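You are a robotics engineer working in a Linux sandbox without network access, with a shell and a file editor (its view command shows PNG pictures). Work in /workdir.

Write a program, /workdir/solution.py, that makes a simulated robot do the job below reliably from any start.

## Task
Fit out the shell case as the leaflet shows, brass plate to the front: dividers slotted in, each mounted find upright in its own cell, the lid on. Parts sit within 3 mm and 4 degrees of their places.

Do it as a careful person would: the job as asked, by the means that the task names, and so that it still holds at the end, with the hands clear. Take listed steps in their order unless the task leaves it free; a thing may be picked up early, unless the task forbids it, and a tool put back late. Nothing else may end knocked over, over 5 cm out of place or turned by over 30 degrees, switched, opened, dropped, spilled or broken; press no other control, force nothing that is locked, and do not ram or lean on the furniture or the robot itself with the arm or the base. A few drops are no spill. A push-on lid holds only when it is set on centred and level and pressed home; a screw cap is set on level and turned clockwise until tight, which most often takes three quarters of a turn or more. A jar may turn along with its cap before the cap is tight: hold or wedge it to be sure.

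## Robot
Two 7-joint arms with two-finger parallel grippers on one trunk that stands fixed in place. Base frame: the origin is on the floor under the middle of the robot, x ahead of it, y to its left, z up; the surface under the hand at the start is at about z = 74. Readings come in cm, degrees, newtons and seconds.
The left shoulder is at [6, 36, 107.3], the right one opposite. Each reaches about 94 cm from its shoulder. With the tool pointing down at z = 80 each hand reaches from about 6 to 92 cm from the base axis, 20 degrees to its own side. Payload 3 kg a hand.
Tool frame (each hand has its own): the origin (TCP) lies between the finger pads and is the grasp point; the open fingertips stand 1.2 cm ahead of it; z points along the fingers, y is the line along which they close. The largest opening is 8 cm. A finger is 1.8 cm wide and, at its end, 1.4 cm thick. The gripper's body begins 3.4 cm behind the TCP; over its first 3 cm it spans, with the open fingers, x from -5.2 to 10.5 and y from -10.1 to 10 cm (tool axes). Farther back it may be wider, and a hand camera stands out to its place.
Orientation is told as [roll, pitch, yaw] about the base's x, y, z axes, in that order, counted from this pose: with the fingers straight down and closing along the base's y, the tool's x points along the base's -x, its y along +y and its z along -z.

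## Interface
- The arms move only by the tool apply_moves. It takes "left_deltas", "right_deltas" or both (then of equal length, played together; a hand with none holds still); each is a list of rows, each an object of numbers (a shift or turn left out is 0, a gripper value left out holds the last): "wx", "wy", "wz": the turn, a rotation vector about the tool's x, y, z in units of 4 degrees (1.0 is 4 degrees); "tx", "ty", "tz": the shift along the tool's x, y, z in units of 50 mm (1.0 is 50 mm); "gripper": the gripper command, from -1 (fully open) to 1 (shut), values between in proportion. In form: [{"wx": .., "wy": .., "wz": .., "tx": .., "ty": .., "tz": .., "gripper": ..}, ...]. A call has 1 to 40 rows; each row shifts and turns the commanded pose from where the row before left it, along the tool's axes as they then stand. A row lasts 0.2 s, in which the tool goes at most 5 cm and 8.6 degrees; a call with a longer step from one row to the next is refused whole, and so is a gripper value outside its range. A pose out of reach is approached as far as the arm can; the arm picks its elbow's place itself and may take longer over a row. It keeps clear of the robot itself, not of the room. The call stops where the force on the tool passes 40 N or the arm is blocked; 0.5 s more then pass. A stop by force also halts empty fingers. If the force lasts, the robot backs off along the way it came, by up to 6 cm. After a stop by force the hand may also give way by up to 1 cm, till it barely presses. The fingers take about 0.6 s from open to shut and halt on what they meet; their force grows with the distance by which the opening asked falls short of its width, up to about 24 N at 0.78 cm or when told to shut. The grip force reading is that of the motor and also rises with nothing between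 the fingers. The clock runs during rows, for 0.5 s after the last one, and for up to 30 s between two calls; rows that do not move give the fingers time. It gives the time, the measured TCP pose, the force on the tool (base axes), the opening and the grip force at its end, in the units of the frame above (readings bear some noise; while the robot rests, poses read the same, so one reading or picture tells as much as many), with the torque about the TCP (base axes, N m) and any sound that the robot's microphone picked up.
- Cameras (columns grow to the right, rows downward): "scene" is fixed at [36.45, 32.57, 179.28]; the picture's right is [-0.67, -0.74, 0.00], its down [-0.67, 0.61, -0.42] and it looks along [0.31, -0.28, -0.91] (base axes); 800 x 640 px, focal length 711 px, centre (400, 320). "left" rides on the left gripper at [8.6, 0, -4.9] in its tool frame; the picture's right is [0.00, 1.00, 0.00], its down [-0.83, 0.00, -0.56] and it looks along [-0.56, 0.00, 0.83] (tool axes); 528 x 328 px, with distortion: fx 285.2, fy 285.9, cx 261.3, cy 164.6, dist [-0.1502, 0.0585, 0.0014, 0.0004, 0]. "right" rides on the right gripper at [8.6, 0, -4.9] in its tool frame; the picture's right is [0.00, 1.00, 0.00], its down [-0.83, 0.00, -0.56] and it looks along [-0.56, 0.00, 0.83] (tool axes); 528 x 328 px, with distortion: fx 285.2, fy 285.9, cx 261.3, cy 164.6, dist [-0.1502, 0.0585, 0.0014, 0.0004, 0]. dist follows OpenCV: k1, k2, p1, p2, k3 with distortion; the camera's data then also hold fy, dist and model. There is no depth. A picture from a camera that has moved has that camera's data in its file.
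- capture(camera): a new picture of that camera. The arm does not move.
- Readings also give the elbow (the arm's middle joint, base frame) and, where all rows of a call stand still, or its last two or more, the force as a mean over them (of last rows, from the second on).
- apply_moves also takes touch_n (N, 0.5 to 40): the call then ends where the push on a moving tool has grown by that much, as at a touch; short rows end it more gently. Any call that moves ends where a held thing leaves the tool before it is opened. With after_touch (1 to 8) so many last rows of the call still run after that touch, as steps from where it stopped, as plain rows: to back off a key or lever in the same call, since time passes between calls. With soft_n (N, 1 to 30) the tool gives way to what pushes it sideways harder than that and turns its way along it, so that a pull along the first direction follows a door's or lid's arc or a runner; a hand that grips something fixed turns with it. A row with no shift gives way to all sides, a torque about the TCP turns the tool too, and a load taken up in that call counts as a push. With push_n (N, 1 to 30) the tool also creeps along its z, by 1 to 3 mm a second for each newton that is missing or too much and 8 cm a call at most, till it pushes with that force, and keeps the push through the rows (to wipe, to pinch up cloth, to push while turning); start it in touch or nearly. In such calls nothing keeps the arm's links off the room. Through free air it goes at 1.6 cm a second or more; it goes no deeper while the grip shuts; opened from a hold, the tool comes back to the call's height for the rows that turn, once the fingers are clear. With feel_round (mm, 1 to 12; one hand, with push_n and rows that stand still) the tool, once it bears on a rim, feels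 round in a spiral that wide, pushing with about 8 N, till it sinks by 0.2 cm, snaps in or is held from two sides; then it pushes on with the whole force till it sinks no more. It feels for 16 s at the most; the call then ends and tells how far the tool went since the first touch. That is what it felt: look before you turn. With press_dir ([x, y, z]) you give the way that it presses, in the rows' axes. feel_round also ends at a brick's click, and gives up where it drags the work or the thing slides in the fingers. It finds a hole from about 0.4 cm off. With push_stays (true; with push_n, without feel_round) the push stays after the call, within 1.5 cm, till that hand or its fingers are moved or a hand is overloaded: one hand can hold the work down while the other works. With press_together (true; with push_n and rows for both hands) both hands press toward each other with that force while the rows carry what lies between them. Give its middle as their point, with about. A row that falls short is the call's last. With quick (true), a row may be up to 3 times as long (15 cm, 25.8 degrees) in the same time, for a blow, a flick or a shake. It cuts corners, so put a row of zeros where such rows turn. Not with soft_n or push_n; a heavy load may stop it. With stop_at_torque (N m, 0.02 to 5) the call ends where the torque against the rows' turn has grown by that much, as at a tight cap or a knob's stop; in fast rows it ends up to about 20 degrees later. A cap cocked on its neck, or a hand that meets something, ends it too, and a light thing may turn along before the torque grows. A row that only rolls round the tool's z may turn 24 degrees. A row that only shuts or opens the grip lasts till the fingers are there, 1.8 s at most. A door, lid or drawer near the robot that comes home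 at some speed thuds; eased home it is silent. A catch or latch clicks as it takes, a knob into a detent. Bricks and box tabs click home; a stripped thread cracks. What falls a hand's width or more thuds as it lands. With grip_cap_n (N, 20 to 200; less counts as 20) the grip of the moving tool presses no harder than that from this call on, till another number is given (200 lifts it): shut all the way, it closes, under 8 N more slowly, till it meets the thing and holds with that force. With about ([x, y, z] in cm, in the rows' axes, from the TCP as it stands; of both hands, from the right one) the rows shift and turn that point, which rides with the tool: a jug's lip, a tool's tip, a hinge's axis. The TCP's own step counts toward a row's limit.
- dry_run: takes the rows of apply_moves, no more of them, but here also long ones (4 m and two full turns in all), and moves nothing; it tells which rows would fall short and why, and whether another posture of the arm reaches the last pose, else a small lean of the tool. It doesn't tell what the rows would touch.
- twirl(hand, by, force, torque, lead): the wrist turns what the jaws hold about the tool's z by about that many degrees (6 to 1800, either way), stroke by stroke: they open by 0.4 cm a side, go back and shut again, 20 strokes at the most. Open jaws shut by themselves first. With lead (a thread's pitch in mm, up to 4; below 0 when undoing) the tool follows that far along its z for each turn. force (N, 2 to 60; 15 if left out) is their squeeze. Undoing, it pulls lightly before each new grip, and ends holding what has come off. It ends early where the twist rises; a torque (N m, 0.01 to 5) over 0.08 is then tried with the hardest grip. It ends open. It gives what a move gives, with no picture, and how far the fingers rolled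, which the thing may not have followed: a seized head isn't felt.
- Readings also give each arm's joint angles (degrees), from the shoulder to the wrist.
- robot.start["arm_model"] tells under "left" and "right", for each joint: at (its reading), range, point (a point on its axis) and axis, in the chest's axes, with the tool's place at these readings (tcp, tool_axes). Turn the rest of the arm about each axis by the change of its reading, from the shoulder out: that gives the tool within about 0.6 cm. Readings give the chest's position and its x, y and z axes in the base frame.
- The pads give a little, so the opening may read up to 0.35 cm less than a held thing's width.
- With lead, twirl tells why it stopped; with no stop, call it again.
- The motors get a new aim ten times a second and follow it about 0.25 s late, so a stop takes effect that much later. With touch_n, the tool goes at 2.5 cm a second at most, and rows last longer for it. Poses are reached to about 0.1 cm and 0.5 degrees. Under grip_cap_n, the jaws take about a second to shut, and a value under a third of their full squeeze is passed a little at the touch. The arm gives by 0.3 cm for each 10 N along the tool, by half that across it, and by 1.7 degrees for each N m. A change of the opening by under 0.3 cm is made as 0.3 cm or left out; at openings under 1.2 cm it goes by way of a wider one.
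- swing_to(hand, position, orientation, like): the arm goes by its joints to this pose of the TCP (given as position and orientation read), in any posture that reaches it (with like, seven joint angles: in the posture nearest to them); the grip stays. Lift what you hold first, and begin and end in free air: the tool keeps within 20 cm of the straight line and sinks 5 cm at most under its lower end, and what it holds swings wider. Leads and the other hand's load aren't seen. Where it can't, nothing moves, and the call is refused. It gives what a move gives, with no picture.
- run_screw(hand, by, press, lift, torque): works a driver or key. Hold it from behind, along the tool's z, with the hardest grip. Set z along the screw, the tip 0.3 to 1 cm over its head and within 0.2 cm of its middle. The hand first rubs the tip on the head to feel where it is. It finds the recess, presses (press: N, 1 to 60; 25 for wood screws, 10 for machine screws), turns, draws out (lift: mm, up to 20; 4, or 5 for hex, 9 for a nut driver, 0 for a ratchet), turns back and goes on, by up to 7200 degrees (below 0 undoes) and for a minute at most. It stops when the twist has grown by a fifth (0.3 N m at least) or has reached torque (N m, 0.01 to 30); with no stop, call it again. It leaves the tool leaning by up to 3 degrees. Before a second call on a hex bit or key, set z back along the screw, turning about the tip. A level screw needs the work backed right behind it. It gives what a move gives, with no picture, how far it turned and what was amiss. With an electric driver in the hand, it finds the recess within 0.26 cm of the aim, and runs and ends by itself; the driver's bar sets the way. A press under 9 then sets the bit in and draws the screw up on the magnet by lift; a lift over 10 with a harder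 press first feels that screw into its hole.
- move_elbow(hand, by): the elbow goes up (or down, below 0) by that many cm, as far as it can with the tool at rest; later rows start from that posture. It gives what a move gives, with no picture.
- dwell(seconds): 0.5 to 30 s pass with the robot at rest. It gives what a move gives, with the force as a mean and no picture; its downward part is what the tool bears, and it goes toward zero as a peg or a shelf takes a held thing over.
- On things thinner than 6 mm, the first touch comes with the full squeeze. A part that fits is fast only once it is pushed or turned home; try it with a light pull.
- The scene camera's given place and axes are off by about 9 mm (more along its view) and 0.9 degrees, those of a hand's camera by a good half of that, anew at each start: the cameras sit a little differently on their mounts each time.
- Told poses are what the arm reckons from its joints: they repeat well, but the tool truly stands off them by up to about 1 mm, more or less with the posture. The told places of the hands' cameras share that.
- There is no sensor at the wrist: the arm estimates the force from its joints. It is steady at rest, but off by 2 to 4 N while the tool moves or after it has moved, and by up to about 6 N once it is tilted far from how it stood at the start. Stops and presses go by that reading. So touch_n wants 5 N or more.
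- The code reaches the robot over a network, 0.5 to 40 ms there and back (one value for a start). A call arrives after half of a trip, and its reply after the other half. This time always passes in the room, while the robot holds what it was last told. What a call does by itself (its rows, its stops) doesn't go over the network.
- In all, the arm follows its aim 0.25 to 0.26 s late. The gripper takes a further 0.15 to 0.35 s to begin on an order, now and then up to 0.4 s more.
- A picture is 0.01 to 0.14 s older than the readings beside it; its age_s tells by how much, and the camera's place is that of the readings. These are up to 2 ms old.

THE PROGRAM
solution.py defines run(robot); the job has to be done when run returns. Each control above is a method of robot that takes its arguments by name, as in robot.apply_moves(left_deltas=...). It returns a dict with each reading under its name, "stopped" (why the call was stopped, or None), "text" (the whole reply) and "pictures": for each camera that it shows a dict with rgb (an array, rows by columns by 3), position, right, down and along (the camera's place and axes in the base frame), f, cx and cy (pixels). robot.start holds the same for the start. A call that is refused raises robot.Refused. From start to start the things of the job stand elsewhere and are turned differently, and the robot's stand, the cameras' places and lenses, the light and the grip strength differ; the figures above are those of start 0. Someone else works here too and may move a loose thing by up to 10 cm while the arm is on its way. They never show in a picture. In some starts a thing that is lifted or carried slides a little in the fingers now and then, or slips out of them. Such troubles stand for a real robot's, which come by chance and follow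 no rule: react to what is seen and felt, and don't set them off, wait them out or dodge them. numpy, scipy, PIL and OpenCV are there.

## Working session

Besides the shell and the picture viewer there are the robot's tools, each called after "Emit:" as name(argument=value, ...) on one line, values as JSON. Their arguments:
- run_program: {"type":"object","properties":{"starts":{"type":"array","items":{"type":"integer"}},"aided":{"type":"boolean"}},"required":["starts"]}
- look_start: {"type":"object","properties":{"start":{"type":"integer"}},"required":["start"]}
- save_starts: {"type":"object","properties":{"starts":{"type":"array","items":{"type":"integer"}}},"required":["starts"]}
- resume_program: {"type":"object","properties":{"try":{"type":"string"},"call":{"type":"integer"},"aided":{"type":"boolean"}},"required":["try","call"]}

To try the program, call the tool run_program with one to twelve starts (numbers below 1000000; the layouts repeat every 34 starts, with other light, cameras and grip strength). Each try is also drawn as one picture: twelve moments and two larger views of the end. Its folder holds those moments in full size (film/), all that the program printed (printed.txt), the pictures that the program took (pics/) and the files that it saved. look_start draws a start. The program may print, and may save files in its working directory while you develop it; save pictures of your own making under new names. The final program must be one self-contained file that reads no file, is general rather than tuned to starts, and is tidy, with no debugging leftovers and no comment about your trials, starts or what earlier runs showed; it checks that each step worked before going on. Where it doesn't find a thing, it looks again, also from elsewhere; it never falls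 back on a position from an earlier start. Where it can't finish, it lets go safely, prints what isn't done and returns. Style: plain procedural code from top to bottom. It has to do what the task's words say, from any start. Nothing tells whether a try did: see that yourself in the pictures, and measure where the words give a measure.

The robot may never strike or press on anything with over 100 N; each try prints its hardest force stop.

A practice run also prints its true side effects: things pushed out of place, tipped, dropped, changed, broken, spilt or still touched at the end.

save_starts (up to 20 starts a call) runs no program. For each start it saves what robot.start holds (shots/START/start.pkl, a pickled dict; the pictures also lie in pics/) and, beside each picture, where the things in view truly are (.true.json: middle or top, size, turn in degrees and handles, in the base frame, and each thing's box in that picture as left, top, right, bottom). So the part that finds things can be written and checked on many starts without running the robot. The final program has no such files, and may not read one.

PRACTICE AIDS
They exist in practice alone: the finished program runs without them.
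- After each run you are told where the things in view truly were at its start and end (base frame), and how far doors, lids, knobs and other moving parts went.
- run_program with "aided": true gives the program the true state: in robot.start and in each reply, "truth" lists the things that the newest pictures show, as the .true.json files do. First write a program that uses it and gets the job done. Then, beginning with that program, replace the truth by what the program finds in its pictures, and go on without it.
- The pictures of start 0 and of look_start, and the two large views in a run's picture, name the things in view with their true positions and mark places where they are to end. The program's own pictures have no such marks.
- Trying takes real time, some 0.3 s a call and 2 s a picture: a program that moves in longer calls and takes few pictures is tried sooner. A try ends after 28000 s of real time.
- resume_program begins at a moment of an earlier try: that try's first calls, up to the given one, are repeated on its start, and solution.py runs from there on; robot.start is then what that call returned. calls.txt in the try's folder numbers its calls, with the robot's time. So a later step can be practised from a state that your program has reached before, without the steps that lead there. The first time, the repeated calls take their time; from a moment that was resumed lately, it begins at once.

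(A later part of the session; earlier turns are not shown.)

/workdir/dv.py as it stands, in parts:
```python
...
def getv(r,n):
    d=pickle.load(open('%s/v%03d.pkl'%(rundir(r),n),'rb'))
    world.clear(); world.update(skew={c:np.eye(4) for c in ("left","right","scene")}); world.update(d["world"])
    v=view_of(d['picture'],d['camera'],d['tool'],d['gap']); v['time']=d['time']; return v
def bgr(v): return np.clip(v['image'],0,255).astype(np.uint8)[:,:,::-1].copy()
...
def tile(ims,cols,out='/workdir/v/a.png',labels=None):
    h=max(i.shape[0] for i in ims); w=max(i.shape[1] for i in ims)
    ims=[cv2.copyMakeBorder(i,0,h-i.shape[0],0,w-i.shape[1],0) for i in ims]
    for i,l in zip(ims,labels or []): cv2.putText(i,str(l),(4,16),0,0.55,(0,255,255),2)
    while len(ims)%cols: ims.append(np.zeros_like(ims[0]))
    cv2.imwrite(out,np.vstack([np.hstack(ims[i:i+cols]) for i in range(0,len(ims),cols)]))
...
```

```bash
cd /workdir && for s in 100 103 108 104; do echo "== $s"; grep -h "^divider\|biased\|held\|step\|T long div\|T short div\|Stopped\|EVENT" runs/053_start$s/printed.txt | grep -v " 76.1\]\| 76.5\]" | sed 's/\[0\.  *0\. .*//; s/(np.float64(\(....\).*array(/\1/; s/merit.*//' | cut -c1-100 | head -75; done
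```

```text
== 100
divider ('long', (3.1, 0.0), 0.0) left 
   held 28 [0.03 -0.04 0.00 | y -0.57 t 0.00 0.00] 1.0)[0.  , 0.  , 0.11, 0.02, 0.01, 0.  ]))
   biased [ 0.18 -0.15 -0.3 ]
   step A [-0.05 0.16 3.66 | y -0.16 t 2.90 0.21] [3.3, 1.1, 3.0]
   step A2 [0.04 0.12 3.55 | y -0.17 t 2.80 0.11] [5.1, 2.4, 2.0]
   step B [0.12 -0.05 3.50 | y -0.17 t 3.00 0.01] [3.0, -1.6, 0.4]
   step C [0.01 -0.14 2.83 | y -0.07 t -0.10 -0.00] [1.1, 2.5, 1.1]
   step D [-0.01 -0.07 0.24 | y -0.17 t -0.50 0.10] [1.5, 2.1, 2.9]
      T long divider [72.8, 9.8, 76.9] 0.0 2
   held 32 [0.04 0.04 0.00 | y -0.45 t 0.00 0.00] 1.0)[0.  , 0.  , 0.11, 0.02, 0.01, 0.  ]))
   step A [-0.00 0.11 3.62 | y 0.06 t 3.10 0.13] [1.4, 1.6, 1.7]
   step A2 [0.01 0.15 3.36 | y -0.05 t 2.90 -0.28] [1.8, 1.1, 1.2]
   step B [0.06 -0.13 3.41 | y 0.05 t 3.00 -0.27] [0.8, -2.6, 0.9]
   step C [0.02 -0.10 2.80 | y 0.05 t -0.10 -0.00] [1.1, 1.5, 0.6]
   step D [0.00 -0.04 -0.01 | y -0.15 t -0.20 0.10] [1.9, 0.7, 4.9]
divider ('long', (-3.1, 0.0), 0.0) left 
   held 40 [0.05 -0.09 0.00 | y -0.53 t 0.00 0.00] 1.0)[0.  , 0.  , 0.11, 0.02, 0.01, 0.  ]))
   biased [-0.18  0.15  0.3 ]
   step A [0.02 0.15 3.56 | y 0.39 t 3.00 0.06] [1.5, 0.7, -0.3]
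   step A2 [0.03 0.11 3.33 | y 0.19 t 2.90 -0.05] [2.5, 1.1, -0.6]
   step B [0.02 -0.16 3.34 | y 0.19 t 2.90 -0.05] [1.7, 0.4, -0.5]
   step C [-0.01 -0.07 2.87 | y -0.01 t -0.10 -0.30] [-0.7, 1.0, 0.6]
   step D [0.04 -0.12 1.12 | y -0.01 t -0.20 -0.00] [0.5, 0.8, 0.0]
      T long divider [66.9, 9.7, 78.2] 1.0 9
   held 44 [0.05 0.04 0.00 | y -0.39 t 0.00 0.00] 1.0)[0.  , 0.  , 0.11, 0.02, 0.01, 0.  ]))
   step A [0.01 0.14 3.53 | y 0.13 t 2.90 -0.37] [1.1, 1.0, -1.0]
   step A2 [0.04 0.14 3.39 | y -0.15 t 3.00 0.01] [1.3, 1.2, 0.5]
   step B [0.08 -0.07 3.44 | y -0.25 t 3.20 0.11] [2.9, -1.5, 0.9]
   step C [0.03 -0.10 2.84 | y -0.15 t 0.20 0.00] [1.3, 0.5, 0.9]
   step D [0.04 -0.03 0.02 | y -0.05 t -0.20 -0.10] [1.2, 2.7, 1.6]
divider ('short', (0.0, 3.5), 90.0) right 
   held 52 [-0.10 0.00 0.00 | y -0.12 t 0.00 0.00] 1.0)[0.  , 0.  , 0.19, 0.02, 0.5 , 0.  ]))
   biased [-0.18  0.15 -0.3 ]
   step A [0.03 0.19 3.65 | y -0.23 t 2.90 0.38] [1.8, 0.0, 4.1]
   step A2 [0.05 0.16 3.43 | y -0.04 t 2.70 0.29] [5.7, 0.4, 2.5]
   step B [0.07 -0.08 3.47 | y -0.03 t 3.00 0.29] [6.2, -0.2, 3.4]
   step C [-0.06 -0.08 3.35 | y 0.05 t 1.20 -0.10] [1.0, -0.6, 1.1]
   step D [-0.01 -0.06 2.67 | y -0.14 t 0.50 -0.00] [0.1, 0.7, 1.2]
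      T short divider [70.0, 13.6, 79.3] -91.0 4
   held 56 [-0.13 0.01 0.00 | y -0.19 t 0.00 0.00] 1.0)[0.  , 0.  , 0.18, 0.02, 0.5 , 0.  ]))
   step A [0.05 0.20 3.60 | y -0.31 t 3.20 -0.01] [0.3, 0.1, 0.0]
   step A2 [-0.01 0.11 3.33 | y -0.21 t 3.10 -0.00] [0.8, 0.0, 0.2]
   step B [0.04 -0.05 3.42 | y -0.21 t 3.30 -0.00] [3.9, -0.9, 1.1]
   step C [-0.01 -0.12 2.83 | y 0.09 t 0.10 -0.30] [0.2, -0.8, -0.5]
   step D [-0.04 -0.05 0.41 | y -0.11 t 0.10 -0.30] [-3.6, -0.5, 0.3]
      T short divider [69.5, 13.5, 76.7] -90.0 1
   held 60 [-0.13 0.00 0.00 | y -0.12 t 0.00 0.00] 1.0)[0.  , 0.  , 0.13, 0.02, 0.5 , 0.  ]))
   step A [-0.04 0.08 3.56 | y 0.19 t 3.10 -0.28] [-0.1, -1.0, 1.0]
   step A2 [0.05 0.16 3.33 | y 0.02 t 2.90 0.41] [-0.2, 0.0, -0.2]
   step B [0.02 -0.17 3.28 | y 0.02 t 2.90 0.41] [-0.4, -0.4, 0.1]
   step C [0.02 -0.14 2.86 | y 0.01 t 0.20 0.10] [-1.8, -0.1, -0.1]
   step D [0.01 -0.05 0.02 | y 0.10 t -0.40 0.10] [-1.1, -2.3, 4.3]
divider ('short', (0.0, -3.5), 90.0) right 
   held 68 [-0.09 0.00 0.00 | y -0.13 t 0.00 0.00] 1.0)[0.  , 0.  , 0.17, 0.02, 0.5 , 0.  ]))
   biased [ 0.18 -0.15 -0.3 ]
   step A [0.04 0.21 3.63 | y -0.25 t 2.60 0.08] [0.0, 0.1, 3.8]
   step A2 [-0.01 0.19 3.46 | y -0.04 t 3.10 0.19] [3.6, 1.9, 0.9]
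   step B [-0.00 -0.17 3.39 | y -0.04 t 3.00 0.19] [2.6, 0.7, 1.7]
   step C [0.00 -0.12 2.96 | y -0.05 t -0.20 0.30] [-2.4, 1.6, 0.7]
   step D [0.00 -0.04 0.01 | y -0.15 t 0.50 -0.40] [-1.6, -0.1, 1.9]
== 103
divider ('long', (3.1, 0.0), 0.0) left 
   held 27 [-0.03 0.01 0.00 | y -0.22 t 0.00 0.00] 1.0)[0.  , 0.  , 0.11, 0.02, 0.  , 0.  ]))
   biased [ 0.18 -0.15 -0.3 ]
   step A [-0.07 0.11 3.66 | y -0.02 t 3.00 0.09] [0.5, -1.0, 2.8]
   step A2 [0.01 0.20 3.43 | y 0.08 t 3.10 0.10] [-0.7, 0.8, 0.5]
   step B [0.04 -0.07 3.46 | y 0.18 t 3.20 0.01] [-0.9, -2.8, -0.2]
   step C [-0.03 -0.18 2.73 | y 0.18 t -0.30 -0.00] [-1.6, -0.6, -1.0]
   step D [0.04 -0.03 -0.03 | y -0.22 t -0.30 0.00] [-3.3, 2.0, 4.7]
divider ('long', (-3.1, 0.0), 0.0) left 
   held 35 [-0.06 -0.02 0.00 | y -0.26 t 0.00 0.00] 1.0)[0.  , 0.  , 0.11, 0.02, 0.01, 0.  ]))
   biased [-0.18  0.15  0.3 ]
   step A [0.00 0.14 3.59 | y 0.19 t 2.70 0.04] [-0.8, 0.9, 0.1]
   step A2 [-0.01 0.16 3.36 | y -0.11 t 2.70 0.22] [-2.9, 0.1, 0.8]
   step B [-0.01 -0.03 3.42 | y -0.20 t 2.80 0.32] [-1.5, -2.8, 2.1]
   step C [-0.04 -0.09 2.86 | y 0.09 t -0.20 0.10] [-2.2, 0.9, 3.0]
   step D [0.03 -0.00 1.14 | y -0.21 t -0.30 0.30] [-0.7, 0.7, 1.2]
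      T long divider [66.9, 4.5, 78.3] 0.0 10
   held 39 [-0.08 0.03 0.00 | y -0.16 t 0.00 0.00] 1.0)[0.  , 0.  , 0.11, 0.02, 0.  , 0.  ]))
   step A [0.01 0.13 3.63 | y 0.06 t 2.70 -0.19] [-0.5, 1.1, 0.4]
   step A2 [0.03 0.15 3.36 | y -0.23 t 3.10 -0.00] [-1.4, 1.6, 0.5]
   step B [0.08 -0.08 3.41 | y -0.23 t 3.20 0.10] [0.0, -2.0, 0.6]
   step C [-0.03 -0.12 2.86 | y -0.13 t -0.10 -0.20] [-2.7, -0.1, 1.8]
   step D [0.00 -0.05 0.02 | y -0.23 t -0.20 -0.10] [-0.4, 1.1, 1.2]
divider ('short', (0.0, 3.5), 90.0) right 
   held 47 [-0.02 0.00 0.00 | y -0.07 t 0.00 0.00] 1.0)[0.  , 0.  , 0.17, 0.02, 0.5 , 0.  ]))
   biased [-0.18  0.15 -0.3 ]
   step A [0.02 0.13 3.51 | y 0.05 t 3.00 -0.21] [-0.5, -0.5, -1.3]
   step A2 [-0.00 0.20 3.35 | y 0.05 t 3.00 -0.21] [-0.8, 0.2, -1.2]
   step B [0.07 -0.09 3.37 | y -0.04 t 2.80 -0.01] [2.9, 0.1, -1.2]
   step C [-0.00 -0.10 2.86 | y 0.06 t 0.00 0.10] [0.2, -0.2, 2.1]
   step D [0.00 -0.08 2.66 | y -0.04 t -0.20 0.10] [0.0, -0.5, 1.5]
      T short divider [70.0, 8.9, 79.3] -91.0 4
   held 51 [-0.04 0.00 0.00 | y 0.02 t 0.00 0.00] 1.0)[0.  , 0.  , 0.16, 0.02, 0.5 , 0.  ]))
   step A [-0.07 0.16 3.59 | y -0.11 t 3.00 0.09] [0.4, -1.5, -0.3]
   step A2 [-0.00 0.13 3.32 | y -0.01 t 2.90 0.10] [0.3, -0.2, 0.5]
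   step B [-0.00 -0.14 3.35 | y 0.09 t 3.00 0.00] [1.5, -1.3, 0.3]
   step C [-0.01 -0.09 2.81 | y 0.09 t -0.20 -0.10] [0.3, -1.6, 0.2]
   step D [0.01 -0.00 -0.03 | y -0.31 t 0.00 0.20] [-1.2, -2.2, 5.0]
divider ('short', (0.0, -3.5), 90.0) right 
   held 59 [0.00 -0.00 0.00 | y 0.00 t 0.00 0.00] []
   biased [ 0.18 -0.15 -0.3 ]
   step A [-0.07 0.11 3.61 | y -0.09 t 3.40 0.48] [-0.6, 0.6, 1.1]
   step A2 [0.02 0.02 3.21 | y 0.09 t 2.20 -0.11] [-1.1, 2.0, -0.7]
   step B [0.06 -0.28 3.27 | y -0.31 t 2.50 -0.23] [0.5, 0.5, -1.2]
   step C [-0.08 -0.12 2.90 | y 0.09 t 0.30 0.20] [-2.2, -0.3, -0.5]
   step D [-0.07 -0.03 1.56 | y 0.09 t 0.00 0.20] [1.1, 0.1, -0.5]
      T short divider [69.4, 2.5, 78.4] -88.0 10
   held 65 [-0.03 0.00 0.00 | y -0.05 t 0.00 0.00] 1.0)[0.  , 0.  , 0.17, 0.02, 0.5 , 0.  ]))
   step A [-0.02 0.16 3.52 | y -0.31 t 3.00 -0.01] [0.6, -0.9, 0.1]
   step A2 [0.02 0.17 3.38 | y -0.11 t 3.00 0.10] [-0.1, 1.6, -0.7]
   step B [0.06 -0.18 3.39 | y -0.11 t 3.00 0.10] [1.1, 1.1, -0.4]
   step C [0.02 -0.15 2.84 | y -0.01 t 0.20 0.10] [0.1, 0.0, -0.6]
   step D [-0.02 -0.05 1.11 | y 0.29 t -0.00 0.20] [0.0, -0.9, 0.0]
      T short divider [69.7, 2.5, 77.6] -88.0 0
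   held 69 [-0.04 0.00 0.00 | y 0.04 t 0.00 0.00] 1.0)[0.  , 0.  , 0.15, 0.02, 0.5 , 0.  ]))
   step A [-0.02 0.13 3.52 | y -0.06 t 3.10 0.29] [-0.7, -0.1, -0.5]
   step A2 [0.01 0.11 3.35 | y -0.07 t 3.00 -0.21] [-0.7, 1.1, 0.2]
   step B [-0.02 -0.05 3.31 | y -0.07 t 3.20 -0.21] [2.6, 2.0, -0.3]
   step C [-0.02 -0.10 2.88 | y -0.07 t 0.20 -0.10] [-0.7, 0.8, 1.4]
   step D [0.02 -0.09 1.53 | y -0.07 t -0.20 -0.10] [-0.4, -1.0, -1.2]
      T short divider [70.0, 2.4, 78.4] -88.0 9
   held 73 [-0.05 0.00 0.00 | y -0.04 t 0.00 0.00] 1.0)[0.  , 0.  , 0.16, 0.02, 0.5 , 0.  ]))
   step A [-0.04 0.06 3.53 | y -0.18 t 3.00 -0.11] [-0.2, 0.4, -0.6]
   step A2 [0.02 0.13 3.37 | y -0.07 t 3.10 0.30] [0.6, -0.3, -1.3]
   step B [0.02 -0.04 3.46 | y -0.17 t 3.30 0.39] [3.1, 0.2, -0.9]
   step C [-0.00 -0.13 2.78 | y -0.08 t -0.20 0.00] [0.8, -0.8, -1.4]
   step D [-0.04 -0.06 -0.02 | y 0.02 t -0.00 0.20] [-1.6, -2.3, 3.8]
== 108
divider ('long', (3.1, 0.0), 0.0) left 
   held 27 [0.03 0.02 0.00 | y 0.12 t 0.00 0.00] 0.86[0.  , 0.  , 0.13, 0.02, 0.01, 0.  ]))
   biased [-0.18  0.15 -0.3 ]
   step A [0.02 0.21 3.61 | y -0.03 t 3.50 0.17] [0.6, -0.8, 1.7]
   step A2 [0.07 0.14 3.50 | y -0.04 t 3.00 -0.12] [0.6, -2.5, 2.1]
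   step B [0.05 -0.21 3.40 | y 0.07 t 2.80 0.08] [0.3, -3.7, 0.6]
   step C [0.01 -0.15 2.82 | y 0.16 t 0.10 -0.40] [1.4, 0.2, 3.3]
   step D [0.10 -0.11 1.10 | y -0.14 t -0.10 -0.10] [1.2, -0.3, 0.9]
      T long divider [68.3, 4.4, 78.2] 0.0 9
   held 31 [0.13 0.35 0.00 | y -0.31 t 0.00 0.00] 0.77[0.  , 0.  , 0.14, 0.02, 0.01, 0.  ]))
   step A [0.07 0.18 3.64 | y -0.06 t 3.20 -0.19] [1.4, -1.1, 1.7]
   step A2 [-0.01 0.14 3.37 | y 0.15 t 2.80 0.12] [1.3, -1.8, 1.5]
   step B [0.00 -0.09 3.43 | y 0.15 t 2.90 0.12] [0.8, -5.0, 2.8]
   step C [-0.01 -0.13 2.83 | y -0.15 t -0.30 -0.00] [-0.3, -1.1, 1.4]
   step D [0.04 -0.10 0.15 | y -0.15 t 0.10 0.00] [0.0, -0.4, 1.8]
      T long divider [68.3, 5.4, 78.1] 1.0 9
   held 37 [0.04 -0.05 0.00 | y 0.17 t 0.00 0.00] 0.89[0.  , 0.  , 0.12, 0.02, 0.01, 0.  ]))
   step A [-0.02 0.14 3.57 | y 0.05 t 3.00 0.09] [-0.3, 0.2, 2.7]
   step A2 [0.01 0.16 3.40 | y -0.15 t 2.90 0.18] [1.2, 0.2, 2.2]
   step B [0.05 -0.09 3.41 | y 0.14 t 3.30 -0.20] [0.0, -2.0, 1.6]
   step C [-0.04 -0.12 2.90 | y 0.05 t 0.10 -0.20] [-0.7, 1.6, 4.1]
   step D [-0.01 -0.04 0.23 | y 0.14 t 0.00 0.00] [1.5, -0.7, 1.5]
divider ('long', (-3.1, 0.0), 0.0) left 
EVENT call 256 t=413 left [84.62 38.37 82.23 | y -91.30 t -0.20 0.20] gap 0.0 stopped in row 5 (left
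   held 49 [0.03 -0.15 0.00 | y 0.09 t 0.00 0.00] 0.87[0.  , 0.  , 0.11, 0.02, 0.01, 0.  ]))
   biased [0.18 0.15 0.3 ]
   step A [-0.07 0.20 3.66 | y -0.20 t 2.70 0.10] [1.9, -1.0, 3.7]
   step A2 [0.03 0.23 3.44 | y -0.11 t 3.10 -0.29] [0.3, -0.9, 2.1]
   step B [0.05 0.02 3.46 | y -0.21 t 3.10 -0.20] [0.4, -4.6, 2.9]
   step C [-0.01 -0.08 2.81 | y -0.20 t 0.20 0.00] [-0.9, -1.0, 4.6]
   step D [0.02 -0.14 1.11 | y -0.10 t -0.40 0.10] [-0.5, 0.9, 2.2]
      T long divider [61.9, 5.2, 78.2] -178.0 9
   held 53 [0.10 0.20 0.00 | y -0.13 t 0.00 0.00] 0.76[0.  , 0.  , 0.14, 0.02, 0.01, 0.  ]))
   step A [0.03 0.12 3.60 | y 0.00 t 3.10 0.01] [-0.4, -0.4, 2.3]
   step A2 [0.00 0.11 3.47 | y 0.00 t 3.10 0.01] [-0.1, -0.6, 1.4]
   step B [0.07 -0.04 3.48 | y -0.10 t 3.30 0.00] [0.8, -4.3, 1.9]
   step C [0.01 -0.00 2.76 | y -0.10 t -0.30 -0.00] [-0.1, -0.3, 1.2]
   step D [-0.00 -0.02 0.43 | y -0.20 t -0.30 0.00] [0.5, -0.7, 0.2]
      T long divider [62.0, 5.8, 78.1] -179.0 9
   held 57 [0.13 0.10 0.00 | y -0.14 t 0.00 0.00] 0.65[0.  , 0.  , 0.18, 0.02, 0.01, 0.  ]))
   step A [0.04 0.13 3.66 | y 0.13 t 3.20 -0.08] [-0.8, -0.3, 2.2]
   step A2 [-0.00 0.13 3.40 | y -0.27 t 3.00 0.09] [-0.5, -1.5, 1.7]
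   step B [-0.03 -0.25 3.38 | y 0.03 t 2.90 -0.09] [-0.6, -1.6, 1.3]
   step C [-0.01 -0.13 2.82 | y 0.13 t 0.10 0.00] [0.5, -1.1, 1.0]
   step D [0.02 -0.10 1.10 | y 0.03 t -0.20 -0.00] [-0.1, -0.9, 2.2]
      T long divider [62.0, 5.9, 78.7] -179.0 5
   held 61 [0.10 -0.01 0.00 | y 0.02 t 0.00 0.00] 0.74[0.  , 0.  , 0.16, 0.02, 0.01, 0.  ]))
   step A [0.05 0.16 3.74 | y -0.40 t 2.60 -0.02] [0.7, -2.6, 5.2]
   step A2 [0.02 0.25 3.53 | y -0.10 t 2.90 0.19] [1.5, -5.0, 8.8]
   step B [0.02 -0.06 3.49 | y 0.00 t 2.90 0.10] [0.5, -5.0, 7.8]
   step C [-0.01 -0.15 2.87 | y 0.20 t 0.00 -0.20] [0.8, -5.4, 5.7]
   step D [0.00 -0.14 2.81 | y 0.11 t -0.10 -0.30] [0.2, -1.5, 2.0]
      T long divider [61.9, 6.4, 79.9] -179.0 0
   held 65 [0.04 -0.09 0.00 | y 0.07 t 0.00 0.00] 0.86[0.  , 0.  , 0.12, 0.02, 0.01, 0.  ]))
   step A [-0.04 0.17 3.57 | y 0.10 t 2.70 0.30] [-0.7, -1.7, 0.7]
   step A2 [0.01 0.12 3.43 | y 0.10 t 3.10 -0.10] [0.0, -1.7, 1.2]
   step B [0.05 -0.13 3.44 | y 0.10 t 3.20 -0.10] [0.1, -4.6, 0.7]
   step C [-0.06 -0.17 2.86 | y -0.20 t -0.00 -0.20] [-0.9, -1.3, 2.8]
   step D [-0.00 -0.11 1.08 | y -0.00 t -0.20 -0.10] [0.2, -0.7, 3.3]
      T long divider [61.7, 5.9, 78.2] -180.0 9
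   held 69 [0.12 0.28 0.00 | y -0.08 t 0.00 0.00] 0.73[0.  , 0.  , 0.15, 0.02, 0.01, 0.  ]))
   step A [-0.04 0.16 3.83 | y -0.10 t 2.80 -0.20] [-0.5, -0.9, 5.2]
   step A2 [0.03 0.18 3.44 | y -0.19 t 3.20 -0.01] [-0.1, -3.1, 6.1]
   step B [0.05 -0.13 3.40 | y -0.10 t 3.20 -0.10] [-0.1, -3.9, 5.6]
   step C [0.02 -0.12 2.83 | y -0.20 t -0.20 0.10] [0.2, -1.1, 0.4]
   step D [-0.02 -0.08 2.49 | y 0.20 t -0.40 0.10] [-0.2, -1.1, 6.5]
      T long divider [61.8, 7.1, 79.7] -180.0 1
Stopped: a long divider does not go into its slots. Not fitted: a long divider, a short divider, a s
== 104
divider ('long', (3.1, 0.0), 0.0) left 
   held 25 [-0.05 -0.05 0.00 | y -0.04 t 0.00 0.00] 1.0)[0.  , 0.  , 0.13, 0.02, 0.01, 0.  ]))
   biased [-0.18  0.15 -0.3 ]
   step A [-0.07 0.16 3.73 | y 0.17 t 2.70 0.20] [0.3, -1.8, 6.1]
   step A2 [0.05 0.16 3.47 | y -0.02 t 3.30 0.28] [-1.2, 2.4, 2.3]
   step B [0.02 -0.22 3.47 | y -0.02 t 3.40 0.28] [-1.4, 1.7, 2.1]
   step C [0.05 -0.13 2.82 | y -0.23 t 0.20 -0.10] [-1.9, 3.6, 2.3]
   step D [0.05 0.00 1.14 | y -0.03 t 0.00 0.10] [-1.0, 1.8, 0.8]
      T long divider [68.2, 14.3, 78.1] 0.0 9
   held 29 [-0.06 0.02 0.00 | y -0.03 t 0.00 0.00] 1.0)[0.  , 0.  , 0.13, 0.02, 0.01, 0.  ]))
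   step A [0.02 0.16 3.58 | y -0.12 t 3.00 -0.40] [-0.5, 0.6, 1.1]
   step A2 [0.01 0.17 3.39 | y 0.09 t 3.00 0.21] [1.3, 0.0, 1.4]
   step B [-0.01 -0.10 3.40 | y 0.19 t 3.20 0.21] [0.9, -3.9, 1.1]
   step C [-0.01 -0.11 2.86 | y -0.01 t -0.10 0.40] [-0.4, 0.8, 1.8]
   step D [-0.01 -0.05 0.01 | y -0.11 t -0.20 -0.20] [-1.0, 0.3, 0.9]
divider ('long', (-3.1, 0.0), 0.0) left 
   held 37 [-0.04 -0.06 0.00 | y -0.05 t 0.00 0.00] 1.0)[0.  , 0.  , 0.13, 0.02, 0.01, 0.  ]))
   biased [0.18 0.15 0.3 ]
   step A [-0.02 0.14 3.69 | y 0.01 t 2.80 0.02] [1.4, -0.1, 3.0]
   step A2 [-0.01 0.14 3.54 | y -0.08 t 2.80 0.11] [1.6, -1.3, 1.2]
   step B [0.03 -0.21 3.40 | y -0.09 t 3.00 0.01] [0.8, -2.4, 0.4]
   step C [0.02 -0.06 2.88 | y 0.11 t 0.40 0.10] [0.7, 2.6, 2.0]
   step D [-0.01 -0.04 -0.02 | y -0.09 t -0.50 0.20] [-4.7, 1.6, 1.6]
divider ('short', (0.0, 3.5), 90.0) right 
   held 45 [-0.10 -0.05 0.00 | y 0.01 t 0.00 0.00] 1.0)[0.  , 0.  , 0.1 , 0.01, 0.01, 0.  ]))
   biased [-0.18  0.15  0.3 ]
   step A [0.03 0.12 3.46 | y 0.12 t 2.90 -0.28] [1.5, -1.5, 1.1]
   step A2 [0.07 0.20 3.37 | y -0.37 t 2.70 0.20] [0.8, 0.3, 1.3]
   step B [0.05 -0.17 3.34 | y -0.27 t 2.70 0.10] [1.3, -0.1, 0.2]
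   step C [-0.02 -0.14 2.86 | y 0.13 t 0.10 0.00] [1.0, -1.3, 4.5]
   step D [-0.03 -0.08 2.58 | y 0.13 t -0.00 0.00] [1.9, -1.0, -0.8]
      T short divider [65.1, 18.0, 79.2] -89.0 4
   held 49 [-0.10 -0.02 0.00 | y 0.07 t 0.00 0.00] 1.0)[0.  , 0.  , 0.11, 0.01, 0.01, 0.  ]))
   step A [-0.02 0.14 3.52 | y -0.07 t 2.80 0.19] [1.2, 0.1, -0.3]
   step A2 [-0.01 0.13 3.35 | y 0.12 t 3.10 -0.10] [1.8, -0.2, 1.6]
   step B [0.03 -0.07 3.35 | y 0.12 t 3.30 -0.10] [4.6, 0.6, 1.3]
   step C [0.00 -0.12 2.85 | y 0.03 t -0.10 -0.20] [1.7, 0.9, 0.6]
   step D [-0.00 -0.06 0.01 | y -0.18 t -0.10 0.00] [-1.0, -1.5, 6.1]
divider ('short', (0.0, -3.5), 90.0) right 
   held 57 [-0.06 -0.09 0.00 | y -0.02 t 0.00 0.00] 1.0)[0.  , 0.  , 0.11, 0.01, 0.01, 0.  ]))
   biased [ 0.18 -0.15 -0.3 ]
   step A [-0.02 0.11 3.58 | y -0.19 t 3.00 -0.02] [3.6, 0.7, 2.2]
   step A2 [-0.01 0.14 3.43 | y 0.02 t 2.90 0.09] [0.6, 1.3, 2.1]
   step B [0.07 -0.01 3.49 | y 0.02 t 3.20 0.19] [5.0, 1.4, 2.0]
   step C [0.00 -0.10 2.85 | y -0.09 t -0.10 0.00] [1.8, 0.0, 1.2]
   step D [0.03 -0.00 0.01 | y 0.11 t 0.20 -0.10] [1.9, 0.3, 0.0]
```

```bash
cd /workdir && grep -h "on wall" runs/053_start108/printed.txt | cut -c1-70; python3 - <<'EOF'
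from dv import *
ims=[bgr(getv('runs/053_start108',n))[:,130:400] for n in (49,53,57,61,65,69)]
tile(ims,6,labels=[49,53,57,61,65,69])
EOF
```

```text
   on wall [-0.00 0.04 0.01 | y 0.06 t -0.10 -0.00]
   on wall [-0.18 0.10 0.91 | y -0.13 t -0.20 -0.10]
   on wall [-0.04 0.01 -0.03 | y -0.28 t -0.40 0.10]
   on wall [-0.08 0.04 0.09 | y 0.24 t 0.10 0.00]
   on wall [-0.13 0.21 0.54 | y -0.20 t -0.70 0.20]
   on wall [-0.03 -0.13 0.10 | y 0.16 t -1.10 0.20]
   on wall [-0.15 -0.16 -0.35 | y 0.31 t -1.30 0.19]
   on wall [-0.09 -0.18 -0.48 | y 0.11 t -0.80 0.10]
   on wall [-0.14 -0.01 0.63 | y -0.01 t -1.20 0.10]
```

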